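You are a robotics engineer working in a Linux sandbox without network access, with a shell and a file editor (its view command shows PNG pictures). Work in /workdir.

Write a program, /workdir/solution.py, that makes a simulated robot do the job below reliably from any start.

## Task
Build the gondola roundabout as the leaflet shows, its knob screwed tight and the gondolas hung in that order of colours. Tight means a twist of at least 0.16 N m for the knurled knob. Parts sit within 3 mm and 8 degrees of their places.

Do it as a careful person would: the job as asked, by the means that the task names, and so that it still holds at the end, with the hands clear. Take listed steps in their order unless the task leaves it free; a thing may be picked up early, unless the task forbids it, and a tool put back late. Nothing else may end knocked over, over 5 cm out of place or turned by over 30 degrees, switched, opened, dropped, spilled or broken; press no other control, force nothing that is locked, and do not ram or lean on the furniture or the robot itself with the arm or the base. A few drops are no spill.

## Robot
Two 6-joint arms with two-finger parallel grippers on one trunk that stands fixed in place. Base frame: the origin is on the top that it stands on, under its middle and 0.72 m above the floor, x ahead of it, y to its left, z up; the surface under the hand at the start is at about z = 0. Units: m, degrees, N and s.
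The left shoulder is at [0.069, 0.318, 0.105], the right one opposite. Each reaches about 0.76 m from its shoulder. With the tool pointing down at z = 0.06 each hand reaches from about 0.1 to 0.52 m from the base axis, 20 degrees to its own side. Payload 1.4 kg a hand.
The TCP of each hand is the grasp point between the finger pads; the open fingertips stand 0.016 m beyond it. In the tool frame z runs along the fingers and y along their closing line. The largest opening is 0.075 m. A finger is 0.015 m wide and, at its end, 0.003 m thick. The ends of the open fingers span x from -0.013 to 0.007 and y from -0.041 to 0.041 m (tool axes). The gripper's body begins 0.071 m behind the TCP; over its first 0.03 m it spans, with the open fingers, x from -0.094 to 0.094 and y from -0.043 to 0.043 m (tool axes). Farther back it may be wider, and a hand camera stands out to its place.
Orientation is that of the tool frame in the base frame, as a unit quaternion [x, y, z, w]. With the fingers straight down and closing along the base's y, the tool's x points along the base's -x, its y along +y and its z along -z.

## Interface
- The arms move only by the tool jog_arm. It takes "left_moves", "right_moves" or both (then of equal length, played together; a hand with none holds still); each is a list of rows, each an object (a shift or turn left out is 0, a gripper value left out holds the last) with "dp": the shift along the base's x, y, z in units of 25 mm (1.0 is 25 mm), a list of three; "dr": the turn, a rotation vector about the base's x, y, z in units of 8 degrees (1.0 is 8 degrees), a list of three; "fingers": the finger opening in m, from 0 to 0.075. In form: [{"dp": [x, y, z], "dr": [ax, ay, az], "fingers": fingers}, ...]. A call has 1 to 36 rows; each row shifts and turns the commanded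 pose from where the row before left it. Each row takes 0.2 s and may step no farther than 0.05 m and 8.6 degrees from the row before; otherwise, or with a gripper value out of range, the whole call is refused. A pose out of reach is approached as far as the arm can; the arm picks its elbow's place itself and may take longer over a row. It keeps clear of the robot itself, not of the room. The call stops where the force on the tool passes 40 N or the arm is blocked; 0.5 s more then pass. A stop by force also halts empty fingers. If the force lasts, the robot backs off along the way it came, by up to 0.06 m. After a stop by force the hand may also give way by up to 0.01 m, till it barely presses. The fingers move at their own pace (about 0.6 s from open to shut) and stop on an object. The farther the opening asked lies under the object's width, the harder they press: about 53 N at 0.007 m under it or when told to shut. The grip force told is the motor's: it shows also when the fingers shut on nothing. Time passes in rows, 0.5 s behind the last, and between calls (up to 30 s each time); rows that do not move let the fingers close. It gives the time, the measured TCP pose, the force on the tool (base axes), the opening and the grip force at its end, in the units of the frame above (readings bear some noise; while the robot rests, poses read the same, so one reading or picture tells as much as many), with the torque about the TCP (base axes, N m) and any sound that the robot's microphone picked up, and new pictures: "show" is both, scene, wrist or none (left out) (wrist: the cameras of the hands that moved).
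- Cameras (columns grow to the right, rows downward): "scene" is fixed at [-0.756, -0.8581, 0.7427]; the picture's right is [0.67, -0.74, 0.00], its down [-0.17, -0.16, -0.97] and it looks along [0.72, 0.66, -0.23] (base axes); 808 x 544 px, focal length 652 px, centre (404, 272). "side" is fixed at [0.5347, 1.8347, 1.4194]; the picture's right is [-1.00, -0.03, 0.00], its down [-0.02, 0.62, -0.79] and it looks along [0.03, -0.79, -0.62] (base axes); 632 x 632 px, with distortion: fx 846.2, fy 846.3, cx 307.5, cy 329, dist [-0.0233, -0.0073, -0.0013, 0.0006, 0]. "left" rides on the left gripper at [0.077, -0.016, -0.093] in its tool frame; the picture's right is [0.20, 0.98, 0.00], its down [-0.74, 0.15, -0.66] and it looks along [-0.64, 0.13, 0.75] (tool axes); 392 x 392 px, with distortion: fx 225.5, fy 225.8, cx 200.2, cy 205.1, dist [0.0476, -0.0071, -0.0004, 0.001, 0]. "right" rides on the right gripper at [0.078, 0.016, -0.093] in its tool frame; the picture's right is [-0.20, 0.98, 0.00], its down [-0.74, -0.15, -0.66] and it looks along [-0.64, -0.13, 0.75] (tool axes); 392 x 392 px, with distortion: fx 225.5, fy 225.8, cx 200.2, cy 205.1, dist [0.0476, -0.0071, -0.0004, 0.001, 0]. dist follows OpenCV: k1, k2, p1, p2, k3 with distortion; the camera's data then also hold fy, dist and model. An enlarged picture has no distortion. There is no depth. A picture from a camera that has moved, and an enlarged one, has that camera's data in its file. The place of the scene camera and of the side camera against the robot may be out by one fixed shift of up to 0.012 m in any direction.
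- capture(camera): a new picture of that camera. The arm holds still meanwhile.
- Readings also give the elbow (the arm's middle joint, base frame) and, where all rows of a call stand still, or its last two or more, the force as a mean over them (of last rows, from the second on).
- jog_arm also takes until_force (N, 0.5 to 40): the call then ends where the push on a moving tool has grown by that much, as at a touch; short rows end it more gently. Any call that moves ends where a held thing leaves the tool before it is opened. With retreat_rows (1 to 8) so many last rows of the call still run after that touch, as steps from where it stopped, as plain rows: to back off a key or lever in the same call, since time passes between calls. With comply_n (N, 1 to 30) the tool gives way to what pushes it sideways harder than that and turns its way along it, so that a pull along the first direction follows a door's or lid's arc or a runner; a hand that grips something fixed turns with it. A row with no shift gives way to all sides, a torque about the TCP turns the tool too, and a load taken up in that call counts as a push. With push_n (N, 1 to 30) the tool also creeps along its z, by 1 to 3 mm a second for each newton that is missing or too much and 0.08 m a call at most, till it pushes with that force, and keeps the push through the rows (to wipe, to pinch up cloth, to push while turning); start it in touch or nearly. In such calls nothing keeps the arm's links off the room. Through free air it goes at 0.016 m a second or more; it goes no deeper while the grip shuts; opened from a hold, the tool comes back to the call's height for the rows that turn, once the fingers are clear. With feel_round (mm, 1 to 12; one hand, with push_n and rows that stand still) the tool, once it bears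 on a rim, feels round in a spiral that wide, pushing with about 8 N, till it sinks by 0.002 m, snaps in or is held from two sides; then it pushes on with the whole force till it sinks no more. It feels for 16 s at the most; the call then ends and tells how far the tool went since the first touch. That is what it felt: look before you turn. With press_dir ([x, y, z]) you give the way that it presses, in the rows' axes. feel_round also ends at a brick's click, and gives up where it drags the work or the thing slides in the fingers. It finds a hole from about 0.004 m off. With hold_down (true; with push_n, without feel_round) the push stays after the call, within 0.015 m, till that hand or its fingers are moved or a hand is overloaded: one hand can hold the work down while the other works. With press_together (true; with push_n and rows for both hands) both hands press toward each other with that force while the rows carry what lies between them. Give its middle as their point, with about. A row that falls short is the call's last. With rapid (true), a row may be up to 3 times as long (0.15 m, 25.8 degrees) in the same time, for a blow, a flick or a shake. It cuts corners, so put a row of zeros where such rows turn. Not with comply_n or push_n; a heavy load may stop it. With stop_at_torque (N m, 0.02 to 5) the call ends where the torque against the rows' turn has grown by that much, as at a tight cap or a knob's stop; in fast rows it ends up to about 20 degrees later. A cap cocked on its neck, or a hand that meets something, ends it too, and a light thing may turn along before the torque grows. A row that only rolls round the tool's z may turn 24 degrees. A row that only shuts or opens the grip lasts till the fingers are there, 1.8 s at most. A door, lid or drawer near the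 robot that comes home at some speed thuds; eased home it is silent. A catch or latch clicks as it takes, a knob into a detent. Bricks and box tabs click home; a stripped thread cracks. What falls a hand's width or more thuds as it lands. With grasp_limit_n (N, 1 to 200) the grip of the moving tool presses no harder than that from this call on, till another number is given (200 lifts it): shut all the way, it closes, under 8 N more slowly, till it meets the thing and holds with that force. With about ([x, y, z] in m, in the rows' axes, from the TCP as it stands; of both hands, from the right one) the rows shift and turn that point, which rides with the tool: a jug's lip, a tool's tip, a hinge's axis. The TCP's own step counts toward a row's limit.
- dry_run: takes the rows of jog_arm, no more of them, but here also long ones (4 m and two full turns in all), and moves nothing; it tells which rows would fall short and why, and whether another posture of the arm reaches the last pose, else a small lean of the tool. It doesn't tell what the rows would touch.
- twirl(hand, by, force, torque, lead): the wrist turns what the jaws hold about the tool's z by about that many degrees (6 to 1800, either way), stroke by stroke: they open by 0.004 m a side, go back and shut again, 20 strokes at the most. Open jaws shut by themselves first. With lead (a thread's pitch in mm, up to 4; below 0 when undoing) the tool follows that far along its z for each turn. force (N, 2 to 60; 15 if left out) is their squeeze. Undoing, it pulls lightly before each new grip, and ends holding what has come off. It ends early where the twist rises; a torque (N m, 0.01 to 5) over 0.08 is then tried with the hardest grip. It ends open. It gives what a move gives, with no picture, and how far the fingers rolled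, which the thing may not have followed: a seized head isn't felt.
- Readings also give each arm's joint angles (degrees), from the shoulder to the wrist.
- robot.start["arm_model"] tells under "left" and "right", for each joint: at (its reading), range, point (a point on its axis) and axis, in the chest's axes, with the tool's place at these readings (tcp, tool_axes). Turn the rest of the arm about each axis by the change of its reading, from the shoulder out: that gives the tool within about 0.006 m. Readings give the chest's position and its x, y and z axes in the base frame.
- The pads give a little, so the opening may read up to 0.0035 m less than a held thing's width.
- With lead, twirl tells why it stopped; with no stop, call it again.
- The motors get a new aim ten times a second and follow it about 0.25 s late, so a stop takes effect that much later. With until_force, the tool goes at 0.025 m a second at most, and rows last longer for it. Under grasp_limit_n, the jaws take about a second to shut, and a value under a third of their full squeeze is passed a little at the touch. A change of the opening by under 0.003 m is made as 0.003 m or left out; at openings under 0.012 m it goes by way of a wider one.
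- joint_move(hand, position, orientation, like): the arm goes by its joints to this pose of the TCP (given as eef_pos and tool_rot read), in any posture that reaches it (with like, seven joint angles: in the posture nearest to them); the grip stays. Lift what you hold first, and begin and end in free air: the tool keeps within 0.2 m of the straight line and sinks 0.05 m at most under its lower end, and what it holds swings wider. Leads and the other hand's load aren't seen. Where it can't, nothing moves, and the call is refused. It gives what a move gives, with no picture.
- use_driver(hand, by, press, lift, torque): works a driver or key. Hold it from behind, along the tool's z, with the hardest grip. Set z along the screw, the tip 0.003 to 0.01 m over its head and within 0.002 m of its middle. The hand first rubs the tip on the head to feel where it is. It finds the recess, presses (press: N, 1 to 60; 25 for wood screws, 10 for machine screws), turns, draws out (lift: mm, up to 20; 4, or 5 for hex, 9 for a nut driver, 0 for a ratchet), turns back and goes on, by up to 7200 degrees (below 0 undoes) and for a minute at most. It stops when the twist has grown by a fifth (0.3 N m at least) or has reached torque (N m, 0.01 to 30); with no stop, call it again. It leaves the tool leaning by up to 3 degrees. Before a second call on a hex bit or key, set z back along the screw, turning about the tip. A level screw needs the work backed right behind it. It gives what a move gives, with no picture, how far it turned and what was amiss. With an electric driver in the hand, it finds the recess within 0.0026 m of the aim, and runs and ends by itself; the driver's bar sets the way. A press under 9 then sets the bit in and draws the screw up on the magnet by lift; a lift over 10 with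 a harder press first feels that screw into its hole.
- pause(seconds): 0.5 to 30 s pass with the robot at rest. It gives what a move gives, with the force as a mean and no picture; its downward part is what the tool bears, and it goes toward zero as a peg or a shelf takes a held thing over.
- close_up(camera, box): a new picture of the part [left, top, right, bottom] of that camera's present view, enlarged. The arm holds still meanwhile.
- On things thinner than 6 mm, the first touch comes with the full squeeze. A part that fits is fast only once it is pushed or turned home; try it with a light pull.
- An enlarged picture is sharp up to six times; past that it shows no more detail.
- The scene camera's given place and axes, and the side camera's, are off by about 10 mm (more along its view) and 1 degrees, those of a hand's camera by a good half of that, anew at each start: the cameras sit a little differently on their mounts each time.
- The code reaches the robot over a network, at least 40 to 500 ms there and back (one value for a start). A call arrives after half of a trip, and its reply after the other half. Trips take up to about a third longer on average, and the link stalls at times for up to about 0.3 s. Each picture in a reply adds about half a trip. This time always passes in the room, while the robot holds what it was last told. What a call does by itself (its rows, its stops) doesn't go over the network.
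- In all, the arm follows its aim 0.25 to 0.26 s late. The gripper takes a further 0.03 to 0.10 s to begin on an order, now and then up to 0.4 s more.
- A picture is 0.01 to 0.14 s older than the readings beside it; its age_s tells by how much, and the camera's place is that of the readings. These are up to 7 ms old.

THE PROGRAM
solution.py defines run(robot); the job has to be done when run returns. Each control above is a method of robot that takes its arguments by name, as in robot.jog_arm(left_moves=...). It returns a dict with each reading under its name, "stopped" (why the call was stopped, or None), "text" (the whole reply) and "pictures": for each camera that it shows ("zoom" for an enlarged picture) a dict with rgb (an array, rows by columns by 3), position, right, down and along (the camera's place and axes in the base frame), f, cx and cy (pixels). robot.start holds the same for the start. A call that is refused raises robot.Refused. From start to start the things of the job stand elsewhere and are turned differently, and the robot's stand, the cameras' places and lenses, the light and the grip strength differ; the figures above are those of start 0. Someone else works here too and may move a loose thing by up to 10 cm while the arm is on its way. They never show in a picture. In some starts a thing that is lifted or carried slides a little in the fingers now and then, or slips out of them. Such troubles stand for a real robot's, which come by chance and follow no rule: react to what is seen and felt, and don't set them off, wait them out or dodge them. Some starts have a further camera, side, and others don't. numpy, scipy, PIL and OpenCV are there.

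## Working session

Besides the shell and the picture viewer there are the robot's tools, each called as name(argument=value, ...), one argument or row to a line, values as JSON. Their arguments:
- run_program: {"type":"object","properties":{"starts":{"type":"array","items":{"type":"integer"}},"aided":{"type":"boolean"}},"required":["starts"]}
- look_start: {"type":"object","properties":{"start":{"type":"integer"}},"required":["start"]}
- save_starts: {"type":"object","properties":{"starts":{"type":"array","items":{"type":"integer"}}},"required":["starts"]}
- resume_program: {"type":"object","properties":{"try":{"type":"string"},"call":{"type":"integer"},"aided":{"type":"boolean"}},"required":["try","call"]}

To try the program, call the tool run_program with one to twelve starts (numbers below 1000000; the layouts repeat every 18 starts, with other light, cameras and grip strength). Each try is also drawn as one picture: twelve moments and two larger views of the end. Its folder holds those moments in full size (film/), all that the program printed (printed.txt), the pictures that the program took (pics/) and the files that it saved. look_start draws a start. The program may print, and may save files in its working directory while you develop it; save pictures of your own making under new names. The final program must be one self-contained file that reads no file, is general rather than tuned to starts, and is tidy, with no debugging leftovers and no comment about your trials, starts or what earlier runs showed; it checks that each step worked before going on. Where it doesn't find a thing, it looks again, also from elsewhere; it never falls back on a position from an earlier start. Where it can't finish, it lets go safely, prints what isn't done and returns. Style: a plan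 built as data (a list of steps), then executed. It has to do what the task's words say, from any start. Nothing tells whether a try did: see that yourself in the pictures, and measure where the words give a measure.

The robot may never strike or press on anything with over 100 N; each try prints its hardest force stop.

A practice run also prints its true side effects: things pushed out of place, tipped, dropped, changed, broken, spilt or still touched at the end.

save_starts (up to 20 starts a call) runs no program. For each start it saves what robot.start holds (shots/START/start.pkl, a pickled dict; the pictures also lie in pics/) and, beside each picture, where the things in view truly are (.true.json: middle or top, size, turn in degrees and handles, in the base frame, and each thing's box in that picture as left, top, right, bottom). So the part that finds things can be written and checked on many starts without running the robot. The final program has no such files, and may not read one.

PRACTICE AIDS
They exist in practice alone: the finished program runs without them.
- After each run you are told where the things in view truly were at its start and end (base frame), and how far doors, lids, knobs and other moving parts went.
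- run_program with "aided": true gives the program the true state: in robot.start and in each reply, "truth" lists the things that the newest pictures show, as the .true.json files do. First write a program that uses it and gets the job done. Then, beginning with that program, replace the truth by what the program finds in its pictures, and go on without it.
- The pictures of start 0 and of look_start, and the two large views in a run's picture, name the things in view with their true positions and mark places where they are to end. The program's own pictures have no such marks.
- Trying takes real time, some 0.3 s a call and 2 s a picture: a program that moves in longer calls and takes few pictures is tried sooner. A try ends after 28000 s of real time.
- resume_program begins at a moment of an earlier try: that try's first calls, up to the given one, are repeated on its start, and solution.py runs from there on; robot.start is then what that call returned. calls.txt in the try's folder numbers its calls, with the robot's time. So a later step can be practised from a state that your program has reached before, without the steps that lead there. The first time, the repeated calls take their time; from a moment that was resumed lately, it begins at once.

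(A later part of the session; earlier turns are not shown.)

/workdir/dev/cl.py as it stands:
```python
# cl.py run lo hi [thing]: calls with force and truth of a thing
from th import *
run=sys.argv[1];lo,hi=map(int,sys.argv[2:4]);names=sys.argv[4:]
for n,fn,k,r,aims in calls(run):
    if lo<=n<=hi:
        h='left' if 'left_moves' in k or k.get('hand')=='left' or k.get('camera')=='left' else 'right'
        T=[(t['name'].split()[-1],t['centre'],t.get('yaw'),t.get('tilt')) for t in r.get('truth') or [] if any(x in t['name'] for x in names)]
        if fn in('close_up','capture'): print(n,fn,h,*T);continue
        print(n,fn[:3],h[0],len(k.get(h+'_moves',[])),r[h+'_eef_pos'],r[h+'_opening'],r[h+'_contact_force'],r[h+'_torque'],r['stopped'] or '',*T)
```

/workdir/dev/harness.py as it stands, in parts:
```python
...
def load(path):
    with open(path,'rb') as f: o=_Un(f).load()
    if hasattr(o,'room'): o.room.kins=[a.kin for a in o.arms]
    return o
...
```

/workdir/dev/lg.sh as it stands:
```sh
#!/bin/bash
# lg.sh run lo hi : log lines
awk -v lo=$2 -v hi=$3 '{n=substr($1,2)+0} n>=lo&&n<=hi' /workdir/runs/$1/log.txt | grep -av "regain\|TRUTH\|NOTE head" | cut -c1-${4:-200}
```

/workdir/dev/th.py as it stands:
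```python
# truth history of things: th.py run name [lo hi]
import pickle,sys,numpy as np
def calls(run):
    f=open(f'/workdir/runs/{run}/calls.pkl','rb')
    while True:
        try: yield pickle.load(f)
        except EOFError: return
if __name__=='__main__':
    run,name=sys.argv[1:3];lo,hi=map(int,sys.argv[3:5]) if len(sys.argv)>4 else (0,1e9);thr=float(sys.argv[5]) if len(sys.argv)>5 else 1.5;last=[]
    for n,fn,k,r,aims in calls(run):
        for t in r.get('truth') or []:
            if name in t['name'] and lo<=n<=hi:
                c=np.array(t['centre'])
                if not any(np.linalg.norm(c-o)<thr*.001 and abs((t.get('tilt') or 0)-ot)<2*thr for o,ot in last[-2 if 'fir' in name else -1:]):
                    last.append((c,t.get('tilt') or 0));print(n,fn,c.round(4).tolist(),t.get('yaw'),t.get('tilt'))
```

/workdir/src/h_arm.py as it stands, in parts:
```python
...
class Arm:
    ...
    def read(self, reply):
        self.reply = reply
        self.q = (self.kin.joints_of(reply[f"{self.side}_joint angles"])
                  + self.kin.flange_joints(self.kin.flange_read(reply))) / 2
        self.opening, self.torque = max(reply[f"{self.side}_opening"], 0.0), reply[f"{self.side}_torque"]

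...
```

```bash
cd /workdir/dev && ./lg.sh 036_start21 874 1000 150 | head -8; python cl.py 036_start21 875 890 "red gon" | cut -c1-150; python th.py 036_start28 "blue slalom" 226 2000 0.5 | tail -3;  python - <<'E'
from th import *
o=None
for n,fn,k,r,a in calls('036_start28'):
    for t in r.get('truth') or []:
        if 'blue slalom' in t['name'] and n>245 and t['yaw']!=o: o=t['yaw'];print((n,o),end=' ')
E
```

```text
[874 t1692 c189] TROUBLE the red gondola could not be lined up
[874 t1692 c189] ===== Hang(name='red gondola', fork=2) 1
[880 t1716 c199] NOTE left hand out of reach, approached as far as the arm can row 2 (row 2: joint 4 at its end (1 is at the shoulder); short by 0.014
[880 t1716 c199] hindered None row 2 (row 2: joint 4 at its end (1 is at the shoulder); short by 0.014 m and 5.0 degrees) 0.792
[881 t1718 c200] NOTE left hand out of reach, approached as far as the arm can row 1 (row 1: joint 4 at its end (1 is at the shoulder); short by 0.004
[881 t1718 c200] hindered None row 1 (row 1: joint 4 at its end (1 is at the shoulder); short by 0.004 m and 1.0 degrees) 0.554
[882 t1720 c201] NOTE left hand out of reach, approached as far as the arm can row 2 (row 2: joint 4 at its end (1 is at the shoulder); short by 0.003
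[882 t1720 c201] hindered None row 2 (row 2: joint 4 at its end (1 is at the shoulder); short by 0.003 m and 2.0 degrees) 0.913
875 jog l 7 [0.1557, 0.2607, 0.1758] 0.0142 [0.0, 0.7, -0.5] [0.01, 0.02, -0.02]  ('gondola', [0.169, 0.251, 0.146], -45.0, 3)
876 joi r 0 [0.1728, 0.1118, 0.274] 0.0392 [-0.3, 0.3, -0.1] [0.07, -0.01, 0.0]  ('gondola', [0.169, 0.251, 0.146], -45.0, 3)
877 jog r 32 [0.2819, -0.4016, 0.3655] 0.0392 [0.5, -0.2, 0.3] [-0.02, 0.01, -0.02]  ('gondola', [0.169, 0.251, 0.146], -45.0, 3)
878 joi l 0 [0.1562, 0.2611, 0.1758] 0.0142 [-0.5, 0.2, -0.2] [0.01, -0.01, 0.0]  ('gondola', [0.169, 0.251, 0.146], -45.0, 3)
879 jog l 4 [0.1493, 0.2869, 0.2239] 0.014 [-0.3, 0.0, -0.5] [-0.01, 0.01, 0.01]  ('gondola', [0.173, 0.276, 0.201], -38.0, 8)
880 jog l 31 [0.1298, 0.296, 0.2178] 0.014 [-0.4, 0.2, -1.0] [-0.03, -0.04, 0.04]  ('gondola', [0.144, 0.29, 0.189], -38.0, 4)
881 jog l 28 [0.1263, 0.2937, 0.2177] 0.014 [-0.6, 0.2, -2.3] [0.0, -0.03, 0.0]  ('gondola', [0.141, 0.294, 0.189], -36.0, 5)
882 jog l 36 [0.1272, 0.2938, 0.2175] 0.014 [0.0, -0.3, -2.1] [0.02, -0.02, 0.02]  ('gondola', [0.142, 0.294, 0.189], -37.0, 6)
883 jog l 25 [0.127, 0.2933, 0.2176] 0.014 [0.1, 0.2, -2.1] [0.0, 0.02, 0.02]  ('gondola', [0.143, 0.293, 0.189], -39.0, 6)
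884 jog l 36 [0.1293, 0.2954, 0.2197] 0.014 [-0.1, -0.1, -1.6] [-0.02, -0.03, 0.01]  ('gondola', [0.142, 0.298, 0.192], -39.0, 8)
885 jog l 35 [0.127, 0.2957, 0.2196] 0.014 [0.8, -1.0, -1.7] [0.0, 0.03, -0.03]  ('gondola', [0.142, 0.297, 0.191], -41.0, 9)
886 jog l 20 [0.1269, 0.298, 0.2208] 0.014 [-0.7, 0.4, -1.4] [0.0, 0.03, -0.02]  ('gondola', [0.143, 0.298, 0.192], -42.0, 10)
887 jog l 35 [0.127, 0.2984, 0.2209] 0.014 [-0.3, 0.4, -0.8] [-0.01, 0.0, 0.03]  ('gondola', [0.144, 0.299, 0.192], -43.0, 10)
888 jog l 26 [0.1291, 0.2988, 0.2233] 0.014 [-0.1, 0.0, -0.3] [-0.02, 0.01, 0.02]  ('gondola', [0.145, 0.3, 0.195], -44.0, 11)
889 jog l 23 [0.1299, 0.3009, 0.2254] 0.014 [-0.1, 0.3, -1.6] [0.01, 0.0, -0.02]  ('gondola', [0.147, 0.302, 0.197], -44.0, 12)
890 jog l 25 [0.1315, 0.3022, 0.2269] 0.014 [-0.2, 0.0, -0.6] [0.0, 0.05, 0.0]  ('gondola', [0.15, 0.303, 0.199], -45.0, 13)
710 jog_arm [0.282, 0.116, 0.051] -98.0 0
711 jog_arm [0.281, 0.116, 0.051] -98.0 0
712 jog_arm [0.282, 0.116, 0.051] -98.0 0
(246, -89.0) (255, -90.0) (257, -91.0) (706, -98.0) 
```

```bash
cd /workdir/dev && python - <<'E'
from t33 import *
from th import calls
B=load('../runs/036_start21/k0874_step.pkl');a=B.arms[0];print(a.kin.low,a.kin.high)
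for n,fn,kw,r,aims in calls('036_start21'):
    if n in (879,880,881,882):
        a.read(r);print(n,a.q.round(1),aims[:5].round(1).tolist())
E
grep -a "regain.*True" ../runs/036*/log.txt | cut -d: -f1 | uniq -c; grep -a "at its end" ../runs/036*/log.txt | cut -d: -f1 | uniq -c
```

```text
[-173.  -88.    2.  -88.  -88. -118.] [148. 118. 175.  88.  88. 118.]
879 [ 60.6 -54.1 118.4 115.9   0.3  86. ] [[-28.7, -62.2, 126.7, 75.4, 3.7, 1.1], [-27.9, -62.9, 124.9, 76.3, 4.9, 0.7], [-27.0, -63.9, 121.4, 77.3, 7.2, -0.0], [-26.0, -64.9, 118.0, 78.4, 9.4, -0.8], [-25.6, -65.4, 116.6, 78.8, 10.3, -1.2]]
880 [ 72.  -52.7 115.4 117.3   0.3 -87.7] [[-25.6, -65.4, 116.6, 78.8, 10.3, -1.2], [60.1, -53.9, 117.9, 115.3, 0.6, 85.3], [58.9, -53.9, 117.9, 114.6, 0.7, 84.2], [56.9, -53.8, 117.8, 113.5, 0.8, 82.4], [54.2, -53.7, 117.7, 111.9, 1.0, 79.8]]
881 [ 71.7 -52.5 115.  117.5  -0.  -85.9] [[72.0, -52.7, 115.4, 117.3, 0.3, -87.7], [71.5, -52.2, 114.9, 116.8, 0.8, -86.9], [70.4, -51.4, 114.6, 116.0, 1.0, -85.4], [68.5, -50.2, 114.0, 114.7, 1.4, -82.9], [66.1, -48.5, 113.3, 113.0, 1.9, -79.6]]
882 [ 70.9 -52.4 114.9 117.5  -0.3 -85.3] [[71.7, -52.5, 115.0, 117.5, -0.0, -85.9], [71.2, -52.2, 114.4, 117.1, 0.4, -85.2], [70.2, -52.0, 114.1, 116.8, 0.5, -84.2], [68.5, -51.7, 113.5, 116.3, 0.8, -82.6], [66.2, -51.3, 112.7, 115.6, 1.1, -80.2]]
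    229 ../runs/036_start21/log.txt
    230 ../runs/036_start21/log.txt
```

```bash
cd /workdir/runs && for s in 19 20 21 25 27 28 30 31 34; do f=036_start$s/log.txt; echo "$s grip $(grep -a gripped $f | head -1 | awk '{print $7}') strokes $(grep -ac ' stroke' $f) wrings $(grep -ac wring $f) last: $(grep -a ' stroke' $f | tail -2 | sed 's/.*stroke//; s/\[[^]]*\] \[[^,]*,[^,]*,/T/' | xargs) W: $(grep -a wring $f | tail -4 | sed 's/.*, //' | xargs)"; done; grep -a ' stroke' 036_start27/log.txt | sed 's/.*stroke//; s/\[[^]]*\] \[[^,]*,[^,]*,/T/' | xargs; python - <<'E'
import re,glob
for f in sorted(glob.glob('036_*/log.txt')):
    for l in open(f):
        m=re.search(r'measure \[.*?\)\] (\[.*?\]) mm (\[.*?\]) deg',l)
        if m:
            a,b=map(eval,m.groups())
            if sum(x*x for x in a)>5.5**2 or sum(x*x for x in b)>7**2: print(f[9:11],l[:6],a,b,end='; ')
E
```

```text
19 grip 59.0 strokes 22 wrings 3 last: True 168.157 -47.232 T 0.04] False 167.741 23.006 T 0.16] W: 0.27] 0.045 28.0 0.26] 0.045 28.4 0.32] 0.045 27.9
20 grip 50.0 strokes 22 wrings 1 last: True 168.701 -47.331 T 0.12] False 168.326 11.63 T 0.0] W: 0.55] 0.055 30.9
21 grip 50.2 strokes 21 wrings 4 last: True 168.458 -46.766 T 0.06] False 168.394 -40.968 T -0.08] W: 0.27] 0.05 30.6 0.3] 0.05 30.0 0.3] 0.05 30.6 0.34] 0.05 29.5
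25 grip 50.3 strokes 32 wrings 71 last: False 168.673 49.476 T 0.03] False 167.907 -45.93 T 0.04] W: 0.0] 0.04 42.4 0.01] 0.04 42.3 0.06] 0.04 41.7 0.31] 0.04 44.7
27 grip 59.8 strokes 22 wrings 4 last: True 168.773 -47.385 T -0.01] False 168.607 13.995 T 0.01] W: 0.26] 0.06 29.8 0.29] 0.06 30.2 0.27] 0.06 30.0 0.35] 0.06 30.3
28 grip 60.2 strokes 33 wrings 76 last: False 168.128 50.007 T 0.01] False 168.109 -21.365 T -0.02] W: 0.1] 0.06 35.6 0.05] 0.06 35.4 0.03] 0.06 35.7 0.33] 0.06 34.7
30 grip 49.9 strokes 22 wrings 3 last: True 167.472 -46.892 T 0.15] False 167.312 39.063 T 0.03] W: 0.29] 0.06 29.6 0.21] 0.06 29.3 0.32] 0.06 29.6
31 grip 55.9 strokes 22 wrings 6 last: True 168.181 -47.035 T 0.2] False 166.721 21.619 T 0.0] W: 0.18] 0.05 33.6 0.28] 0.05 33.7 0.23] 0.05 32.5 0.52] 0.05 35.0
34 grip 56.8 strokes 23 wrings 6 last: False 167.606 -27.492 T -0.02] False 167.335 50.7 T 0.1] W: -0.02] 0.06 29.7 -0.02] 0.06 29.7 -0.02] 0.06 29.7 0.63] 0.06 34.1
True 175.664 -48.312 T -0.03] True 175.468 -47.685 T 0.07] True 175.114 -47.634 T 0.08] True 174.352 -47.111 T 0.04] True 174.129 -47.626 T 0.02] True 173.906 -46.801 T 0.08] True 173.764 -46.966 T 0.07] True 173.348 -47.659 T 0.06] True 172.944 -47.665 T 0.03] True 172.594 -47.028 T 0.06] True 172.119 -46.754 T 0.08] True 171.76 -46.86 T 0.03] True 171.5 -47.404 T 0.09] True 171.265 -47.428 T 0.05] True 170.857 -47.047 T 0.08] True 170.497 -47.392 T 0.08] True 170.307 -47.542 T 0.03] True 169.842 -47.257 T 0.04] True 169.751 -46.939 T 0.06] True 169.33 -47.251 T 0.06] True 168.773 -47.385 T -0.01] False 168.607 13.995 T 0.01]
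20 [1080  [0.92, -2.84, -0.9] [-0.73, -0.05, 7.64]; 21 [809 t [8.26, 2.0, -2.45] [-1.39, -0.52, -1.82]; 25 [929 t [3.9, -4.42, 0.38] [-1.47, -2.07, -0.86]; 34 [974 t [1.05, 7.49, 0.9] [3.49, -0.81, 1.65]; 
```

```bash
cd /workdir && wc -l src/*.py && cat src/a_geometry.py && cat src/d_parts.py
```

```text
   244 src/a_geometry.py
   151 src/b_views.py
   103 src/c_shapes.py
   219 src/d_parts.py
   243 src/e_fitting.py
   261 src/f_finding.py
   118 src/g_room.py
   300 src/h_arm.py
   157 src/i_survey.py
   137 src/j_grasps.py
   207 src/k_handling.py
   270 src/l_steps.py
  2410 total
"""Builds the gondola roundabout of the leaflet.

The hands first survey the table, which also calibrates the arms. Then the steps of PLAN are
carried out one by one: a part is found, brought within the left hand's reach and stood upright
if need be, fitted under the eyes of both hand cameras, and checked. Units: m, degrees, N.
"""
import copy
import itertools
import math
from contextlib import suppress
from dataclasses import dataclass, replace
from functools import cached_property, lru_cache

import cv2
import numpy as np
from scipy import ndimage
from scipy.linalg import block_diag
from scipy.sparse.csgraph import dijkstra
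from scipy.spatial.distance import cdist
from scipy.spatial.transform import Rotation

MM = 0.001
UP = np.array([0.0, 0.0, 1.0])


class Trouble(Exception):
    """Something did not go as planned; the step may be tried again."""


# ---------------------------------------------------------------- poses (4 x 4 matrices, or stacks of them)

def turn(axis, degrees):
    """A turn about the x (0), y (1) or z (2) axis."""
    c, s = np.cos(np.radians(degrees)), np.sin(np.radians(degrees))
    i, j = (axis + 1) % 3, (axis + 2) % 3
    pose = np.zeros(np.shape(degrees) + (4, 4)) + np.eye(4)
    pose[..., i, i], pose[..., i, j], pose[..., j, i], pose[..., j, j] = c, -s, s, c
    return pose


def shift(vector):
    pose = np.zeros(np.shape(vector)[:-1] + (4, 4)) + np.eye(4)
    pose[..., :3, 3] = vector
    return pose


def pose_of(position, rotvec=(0, 0, 0)):
    pose = shift(position)
    pose[:3, :3] = cv2.Rodrigues(np.radians(np.asarray(rotvec, float)))[0]
    return pose


def inverse(pose):
    return np.linalg.inv(pose)


def apply(pose, points):
    if np.ndim(points) == 1:
        return pose[..., :3, :3] @ np.asarray(points, float) + pose[..., :3, 3]
    return np.asarray(points, float) @ np.swapaxes(pose[..., :3, :3], -1, -2) + pose[..., None, :3, 3]


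def raised(pose, height):
    return shift(np.multiply.outer(height, UP)) @ pose


def difference(start, end):
    """The shift and the rotation vector, in base axes, that lead from one pose to another."""
    rotvec = Rotation.from_matrix(end[:3, :3] @ start[:3, :3].T).as_rotvec(degrees=True)
    return end[:3, 3] - start[:3, 3], rotvec


def moved(pose, by, rotvec=(0, 0, 0)):
    """The pose shifted, and turned about its own origin, in base axes."""
    result = pose_of((0, 0, 0), rotvec) @ pose
    result[:3, 3] = pose[:3, 3] + by
    return result


def norm(vector):
    return np.sqrt(np.einsum("...i,...i", vector, vector))


def unit(vector):
    return vector / np.maximum(norm(vector), 1e-12)[..., None]


def wrap(degrees, period=360.0):
    return (degrees + period / 2) % period - period / 2


def bearing(vector):
    return np.degrees(np.arctan2(vector[..., 1], vector[..., 0]))


def heading(degrees):
    return turn(2, degrees)[..., :3, 0]


def angle(one, other):
    return np.degrees(np.arccos(np.clip((unit(one) * unit(other)).sum(-1), -1, 1)))


def lean(pose):
    """The angle between a pose's z axis and the vertical."""
    return angle(pose[..., :3, 2], UP)


def upright(position, yaw=0.0):
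    return shift(position) @ turn(2, yaw)


def pointing(yaw, tilt):
    """The tool pointing down, its fingers then swung by tilt toward the bearing yaw."""
    return turn(2, yaw) @ turn(1, 180 - np.asarray(tilt))


# ---------------------------------------------------------------- kinematics

UPPER_ARM, FOREARM, WRIST_LINK = 0.264, (0.245, 0.0, 0.06), 0.074
TCP_FROM_WRIST = np.array([0.0441, 0.0, 0.1662])
LINK_MASSES = (1.47, 0.98, 0.47, 0.4, 0.7)
SAG = np.array([0.0, 0.065, 0.065, 0.4, 0.35, 0.0])  # degrees per N m of gravity load
ARM_SPREAD = np.array([10 * MM] * 3 + [0.8, 0.8, 0.1]      # how far off may be: the arm's stand,
                      + [1, 1, 1, 3, 3, 3]                 # its joints,
                      + [0.8 * MM] * 3 + [0.35] * 3        # its camera on the tool,
                      + [0.3] * 2)                         # and the sag of arm and wrist, as a share


class Kinematics:
    """One arm. Joints: yaw, shoulder, elbow, wrist pitch, wrist swing, roll.

    flange() is the pose that the robot reads; camera() and tool() add what calibration found.
    """

    def __init__(self, side, start):
        self.side, self.sign = side, 1 if side == "left" else -1
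        model = start["arm_model"][side]
        self.foot = np.array([*model["point"][0][:2], 0.0]) + start["chest position"]
        ends = [self.joints_of(angles) for angles in np.transpose(model["range"])]
        self.low, self.high = np.min(ends, 0), np.max(ends, 0)
        self.take_mount(start)

    def take_mount(self, reply):
        """Takes the hand camera's place on the tool from a reply that holds its picture."""
        self.told_mount = inverse(self.flange_read(reply)) @ camera_pose(reply["pictures"][self.side])
        self.camera_in_tool = self.told_mount
        self.set_calibration(np.zeros_like(ARM_SPREAD))

    def set_calibration(self, values):
        """The values are those that ARM_SPREAD lists."""
        self.calibration = values
        stand, self.offsets, mount, sag = np.split(values, (6, 12, 18))
        self.stand = pose_of(self.foot + stand[:3], stand[3:]) @ shift(-self.foot)
        self.mount = moved(self.camera_in_tool, mount[:3], mount[3:])
        self.sag = SAG * (1 + np.repeat(sag, 3))

    def flange_read(self, reply):
        rotvec = Rotation.from_quat(reply[f"{self.side}_tool_rot"]).as_rotvec(degrees=True)
        return pose_of(reply[f"{self.side}_eef_pos"], rotvec)

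    def joints_of(self, angles):
        s = self.sign
        return np.array([-s * angles[0], angles[1], angles[3], angles[4], s * (angles[5] - 90), -s * angles[6]])

    def frames(self, q):
        """The frames behind each of the six joints, and the flange."""
        q = np.moveaxis(q, -1, 0)
        yaw = shift(self.foot) @ turn(2, q[0])
        shoulder = yaw @ shift((0.02, 0, 0)) @ turn(1, q[1])
        elbow = shoulder @ shift((0, 0, UPPER_ARM)) @ turn(1, q[2] - 90)
        pitch = elbow @ shift(FOREARM) @ turn(1, q[3])
        swing = pitch @ shift((WRIST_LINK, 0, 0)) @ turn(2, q[4])
        roll = swing @ turn(0, q[5])
        return yaw, shoulder, elbow, pitch, swing, roll, roll @ (turn(1, 90) @ shift(TCP_FROM_WRIST))

    def flange(self, q):
        return self.frames(q)[-1]

    def flange_joints(self, pose):
        """The joints that give this flange pose, whatever their limits; NaN if out of reach."""
        wrist = apply(pose, -TCP_FROM_WRIST) - self.foot
        yaw = bearing(wrist)
        m = turn(2, -yaw) @ pose
        swing = np.arcsin(np.clip(m[..., 1, 2], -1, 1))
        pitch = np.arctan2(-m[..., 2, 2], m[..., 0, 2])
        roll = np.arctan2(m[..., 1, 0], m[..., 1, 1])
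        out = norm(wrist[..., :2]) - 0.02 - WRIST_LINK * np.cos(pitch)
        high = wrist[..., 2] + WRIST_LINK * np.sin(pitch)
        fore = math.hypot(*FOREARM)
        cosine = (out * out + high * high - UPPER_ARM ** 2 - fore ** 2) / (2 * UPPER_ARM * fore)
        bend = np.arccos(np.where(np.abs(cosine) < 1, cosine, np.nan))
        shoulder = np.arctan2(out, high) - np.arctan2(fore * np.sin(bend), UPPER_ARM + fore * cosine)
        elbow = bend + math.atan2(FOREARM[2], FOREARM[0])
        return np.degrees(np.stack([np.radians(yaw), shoulder, elbow, pitch - shoulder - elbow + math.pi / 2,
                                    swing, roll], -1))

    def slack(self, q):
        """Degrees left to the nearest joint limit, or to a nearly stretched elbow."""
        left = np.minimum(np.minimum(q - self.low, self.high - q).min(-1), (q[..., 2] - 25) / 2)
        return np.nan_to_num(left, nan=-180.0)

    def axes(self, q):
        """A point on each joint's axis, the axes, and the flange."""
        frames = self.frames(q)
        return (np.stack([f[..., :3, 3] for f in frames[:6]], -2),
                np.stack([f[..., :3, k] for f, k in zip(frames, (2, 1, 1, 1, 2, 0))], -2), frames[6])

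    def slopes(self, q, point):
        """How a point carried by the tool shifts (m) and turns, per degree of each joint."""
        at, axes, _ = self.axes(q)
        return np.c_[np.radians(np.cross(axes, point - at)), axes].T

    def weight_torques(self, q):
        at, axes, flange = self.axes(q)
        centres = np.concatenate([(at[..., 1:4, :] + at[..., 2:5, :]) / 2, at[..., 4:5, :],
                                  apply(flange, [(-0.044, 0, -0.09)])], -2)
        carried = np.triu(np.ones((6, 5)), -1) * LINK_MASSES
        lever = carried @ centres - carried.sum(1)[:, None] * at
        return 9.81 * (axes[..., 1] * lever[..., 0] - axes[..., 0] * lever[..., 1])

    def bent(self, q):
        """How far the joints truly are from their readings."""
        return self.offsets + self.sag * self.weight_torques(q)

    def camera(self, q):
        return self.stand @ self.flange(q + self.bent(q)) @ self.mount

    def tool(self, q):
        return self.camera(q) @ inverse(self.camera_in_tool)

    def joints(self, tool):
        """The readings at which the tool truly has this pose; NaN if out of reach."""
        true = self.flange_joints(inverse(self.stand) @ tool @ (self.camera_in_tool @ inverse(self.mount)))
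        return true - self.bent(true - self.offsets)


def camera_pose(picture):
    pose = shift(picture["position"])
    axes = np.transpose([picture["right"], picture["down"], picture["along"]])
    pose[:3, :3] = Rotation.from_matrix(axes).as_matrix()
    return pose


# ---------------------------------------------------------------- the parts (lengths in mm)

COLOURS = {  # hue, saturation, value
    "red": ((-10, 10), (0.55, 1), (0.22, 1)),
    "orange": ((15, 27), (0.77, 1), (0.35, 1)),
    "yellow": ((36, 52), (0.7, 1), (0.32, 1)),
    "green": ((72, 135), (0.35, 0.75), (0.12, 0.8)),
    "blue": ((212, 238), (0.42, 0.85), (0.16, 0.8)),
    "purple": ((275, 315), (0.36, 0.75), (0.16, 0.8)),
    "brown": ((14, 23), (0.42, 0.75), (0.18, 0.56)),
    "wood": ((27, 36), (0.38, 0.68), (0.3, 1)),
    "brass": ((33, 48), (0.68, 1), (0.28, 1)),
    "cream": ((26, 46), (0.18, 0.37), (0.35, 1)),
    "white": ((0, 360), (0, 0.2), (0.6, 1)),
    "grey": ((-10, 60), (0.04, 0.25), (0.12, 0.58)),
    "dark": ((0, 360), (0, 1), (0, 0.3)),
    "felt": ((0, 360), (0, 0.25), (0.2, 0.55)),
    "steel": ((0, 360), (0, 0.65), (0, 1)),
    "any": ((0, 360), (0, 1), (0, 1)),
}


@dataclass
class Solid:
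    """A cylinder or a box that has to be kept clear of."""
    pose: np.ndarray
    half: np.ndarray
    round: bool

    def at(self, pose):
        return Solid(pose @ self.pose, self.half, self.round)

    @property
    def corners(self):
        return apply(self.pose, np.array(list(itertools.product((-1, 1), repeat=3))) * self.half)

    def distances(self, points):
        local = np.abs((points - self.pose[:3, 3]) @ self.pose[:3, :3])
        if self.round:
            local[:, 0], local[:, 1] = np.hypot(local[:, 0], local[:, 1]), -1.0
        over = local - self.half
        return norm(np.maximum(over, 0)) + np.minimum(over.max(1), 0)


def drum(radius, bottom, top, centre=(0, 0)):
    return Solid(shift(np.array([*centre, (bottom + top) / 2]) * MM),
                 np.array([radius, radius, (top - bottom) / 2]) * MM, True)


def box(xs, ys, zs, yaw=0.0):
    ends = np.array([xs, ys, zs]) * MM
    return Solid(turn(2, yaw) @ shift(ends.mean(1)), np.ptp(ends, axis=1) / 2, False)


@dataclass(eq=False)
class Kind:
    """A kind of thing. Its frame stands in the middle of its foot, z up."""
    shape: Shape
    colour: str
    solids: list
    radius: float
    height: float
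    lying: tuple = None     # when it lies: the angle of its axis, the height of its foot's middle
    grips: tuple = ()       # the heights at which the pads may hold it, and its widths there
    sure: float = 0.42      # a fit with this score leaves no doubt
    reversible: bool = False
    steady: bool = True     # it may be stood on the table
    wobbles: bool = False   # fitted, it may still tip and spin

    @cached_property
    def spot(self):
        """The middle of what has its colour."""
        own = self.shape.colours == self.colour
        return np.average(self.shape.centres[own], 0, self.shape.areas[own]) * UP

    @cached_property
    def balls(self):
        """Small balls spread evenly over its surface."""
        points = np.r_[self.shape.edges[:, 0], self.shape.edges.mean(1)]
        chosen = points[:1]
        while len(chosen) < 60:
            chosen = np.r_[chosen, [points[cdist(points, chosen).min(1).argmax()]]]
        return np.c_[chosen, np.zeros(len(chosen))]


PLATE_TOP, MAST_TOP, SOCKET_DEPTH, SOCKET_OFFSET = 21, 178, 12, 78
SOCKETS = {"near right": (-1, -1, "blue"), "near left": (-1, 1, "red"),
           "far right": (1, -1, "green"), "far left": (1, 1, "green")}


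def base_kind():
    top = PLATE_TOP + 0.2
    faces = block((-100, 100), (-100, 100), (2.8, PLATE_TOP), "white")
    faces += lathe([(4, PLATE_TOP), (4, MAST_TOP - 1), (3, MAST_TOP), (0, MAST_TOP)], "steel", sides=16)
    for x, y, colour in SOCKETS.values():
        faces += lathe([(12.95, top), (5.3, top)], colour, (x * SOCKET_OFFSET, y * SOCKET_OFFSET), sides=20)
    return Kind(Shape(faces, 360), "white", [box((-100, 100), (-100, 100), (0, PLATE_TOP)), drum(4, 0, MAST_TOP)],
                100, PLATE_TOP)


TRAY_X, TRAY_Y, TRAY_TOP = (-129, 147), (-591, 390), 9
HOLDERS, HOLDER_HEIGHT = [(105, 151.4 + 68 * k) for k in range(4)], 10


def tray_kind():
    """The tray with its peg holders. Its frame lies on the felt, where the base is set out."""
    (x0, x1), (y0, y1), rim = TRAY_X, TRAY_Y, 5
    felt = np.array([(x0 + rim, y0 + rim, 0), (x1 - rim, y0 + rim, 0), (x1 - rim, y1 - rim, 0), (x0 + rim, y1 - rim, 0)])
    faces = [Face(felt * MM, "felt")]
    for centre in HOLDERS:
        faces += lathe([(12, 0), (12, HOLDER_HEIGHT), (5.7, HOLDER_HEIGHT)], "wood", centre, sides=20)
    solids = [drum(12, 0, HOLDER_HEIGHT, centre) for centre in HOLDERS]
    return Kind(Shape(faces, 360), "felt", solids, 0, 0)


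def leaflet_kind():
    """The leaflet leans back from the front edge of its foot."""
    sheet, leaning = ((0, 3), (-210, 210), (3, 300)), turn(1, 30.5)
    faces = [Face(apply(leaning, face.corners), face.colour) for face in block(*sheet, "white")]
    return Kind(Shape(faces, 360), "white", [box(*sheet).at(leaning), box((0, 150), sheet[1], (0, 4))], 210, 260)


FORK = [((57.5, 66), (-10, 10), (0, 11))] + [(xs, ys, (0, top)) for xs, top in (((66, 86.5), 8), ((86.5, 91), 10.7))
                                             for ys in ((4, 10), (-10, -4))]


def wheel_sector(yaw):
    """The faces of one fork with its spoke and its sixth of the rim."""
    rim = lathe([(49.6, 0), (57, 0), (57, 7.5), (49.6, 7.5), (49.6, 0)], "dark", sides=36)
    return ([face for face in rim if abs(wrap(bearing(face.corners.mean(0)) - yaw)) < 30]
            + [face for ends in FORK + [((14, 49.6), (-4.8, 4.8), (0, 7.3))] for face in block(*ends, "grey", yaw)])


def wheel_kind():
    faces, solids = tube(15, 24, "grey"), [drum(15, 0, 24), drum(57, 0, 7.5)]
    for yaw in range(0, 360, 60):
        faces += wheel_sector(yaw)
        solids += [box(*ends, yaw) for ends in FORK]
    return Kind(Shape(faces, 60), "grey", solids, 91, 24, grips=((19, 30),), sure=0.3, wobbles=True)


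def tube_kind(radius, height, colour, grip):
    return Kind(Shape(tube(radius, height, colour)), colour, [drum(radius, 0, height)], radius, height,
                lying=(90, radius), grips=((grip, 2 * radius),), sure=0.6 if radius > 20 else 0.47, reversible=True)


def roof_kind():
    profile = [(4.7, 0), (29, 0), (29, 3), (12, 12), (12, 21.2), (11.2, 22), (5.5, 22), (4.7, 21.2, "any"), (4.7, 0)]
    return Kind(Shape(lathe(profile, "brown")), "brown", [drum(29, 0, 6), drum(22, 0, 10), drum(12, 0, 22)],
                29, 22, grips=((20.5, 24),))


def knob_kind():
    profile = [(0, 0, "any"), (4, 0, "red"), (14.8, 0), (14.8, 12), (13.8, 12.3), (11.8, 18), (0, 18.5)]
    return Kind(Shape(lathe(profile, "red", play=0.25)), "red", [drum(15, 0, 18)], 15, 18,
                lying=(90, 14.5), grips=((11, 29.5),))


FLAG_THICKNESS = 9


def flag_kind(colour):
    faces = lathe([(0, 0), (3.2, 0), (4, 0.8), (4, 63.3), (3.3, 64), (0, 64)], "wood", sides=16)
    faces += block((-4.4, 4.4), (-12.9, 12.9), (42, 61.6), colour)
    return Kind(Shape(faces, 180), colour, [drum(4, 0, 64), box((-4.5, 4.5), (-13, 13), (42, 62))], 13, 64,
                lying=(90, 4.3), grips=((54, 26),), steady=False)


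def fir_kind():
    profile = [(0, 0), (3.2, 0), (4, 0.8), (4, 22, "green"), (11.5, 22), (11.5, 27.5), (15, 29.3), (10, 40),
               (12.5, 41.4), (7.2, 52.8), (8.9, 53.5), (3, 69), (0, 69)]
    return Kind(Shape(lathe(profile, "wood", play=0.2, sides=20)), "green",
                [drum(4, 0, 22), drum(15, 22, 39), drum(12.5, 39, 53), drum(9, 53, 69)], 15, 69,
                lying=(102, 21), grips=((31, 30),), steady=False)


def gondola_kind(colour):
    body = [(0, 0), (13, 0), (16.8, 4.7), (17.5, 16, "dark"), (17.5, 26, colour), (16.5, 30), (14.3, 34), (0, 39)]
    head = [(0, 60), (7, 60), (7.8, 60.8), (7.8, 73.2), (7, 74), (0, 74)]
    faces = (lathe(body, colour, play=1.2, sides=20) + lathe([(2.5, 38), (2.5, 60)], "steel", sides=12)
             + lathe(head, colour, sides=20))
    return Kind(Shape(faces), colour, [drum(17.5, 0, 38), drum(2.4, 38, 60), drum(7.8, 60, 74)], 17, 74,
                lying=(90, 17), grips=((71.5, 15.6), (20, 36)))


KINDS = {  # the most telling ones first
    "tray": tray_kind(),
    "leaflet": leaflet_kind(),
    "base": base_kind(),
    **{f"{colour} gondola": gondola_kind(colour)
       for colour in ("blue", "yellow", "red", "purple", "orange", "green")},
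    "wheel": wheel_kind(),
    "fir": fir_kind(),
    "knob": knob_kind(),
    "short sleeve": tube_kind(10, 24, "red", 17),
    **{f"{colour} flag": flag_kind(colour) for colour in ("blue", "red")},
    "roof": roof_kind(),
    "house": tube_kind(26, 30, "cream", 22),
    "long sleeve": tube_kind(12, 36, "wood", 28),
    "ring": tube_kind(13, 9, "brass", 10),
}


@dataclass(eq=False)
class Thing:
    name: str
    kind: Kind
    pose: np.ndarray = None   # None while it is in a hand or has not been found
    on: "Thing" = None        # what carries it, once it is fitted

    @property
    def middle(self):
        return apply(self.pose, self.kind.shape.middle)

    @property
    def solids(self):
        return [solid.at(self.pose) for solid in self.kind.solids]
```

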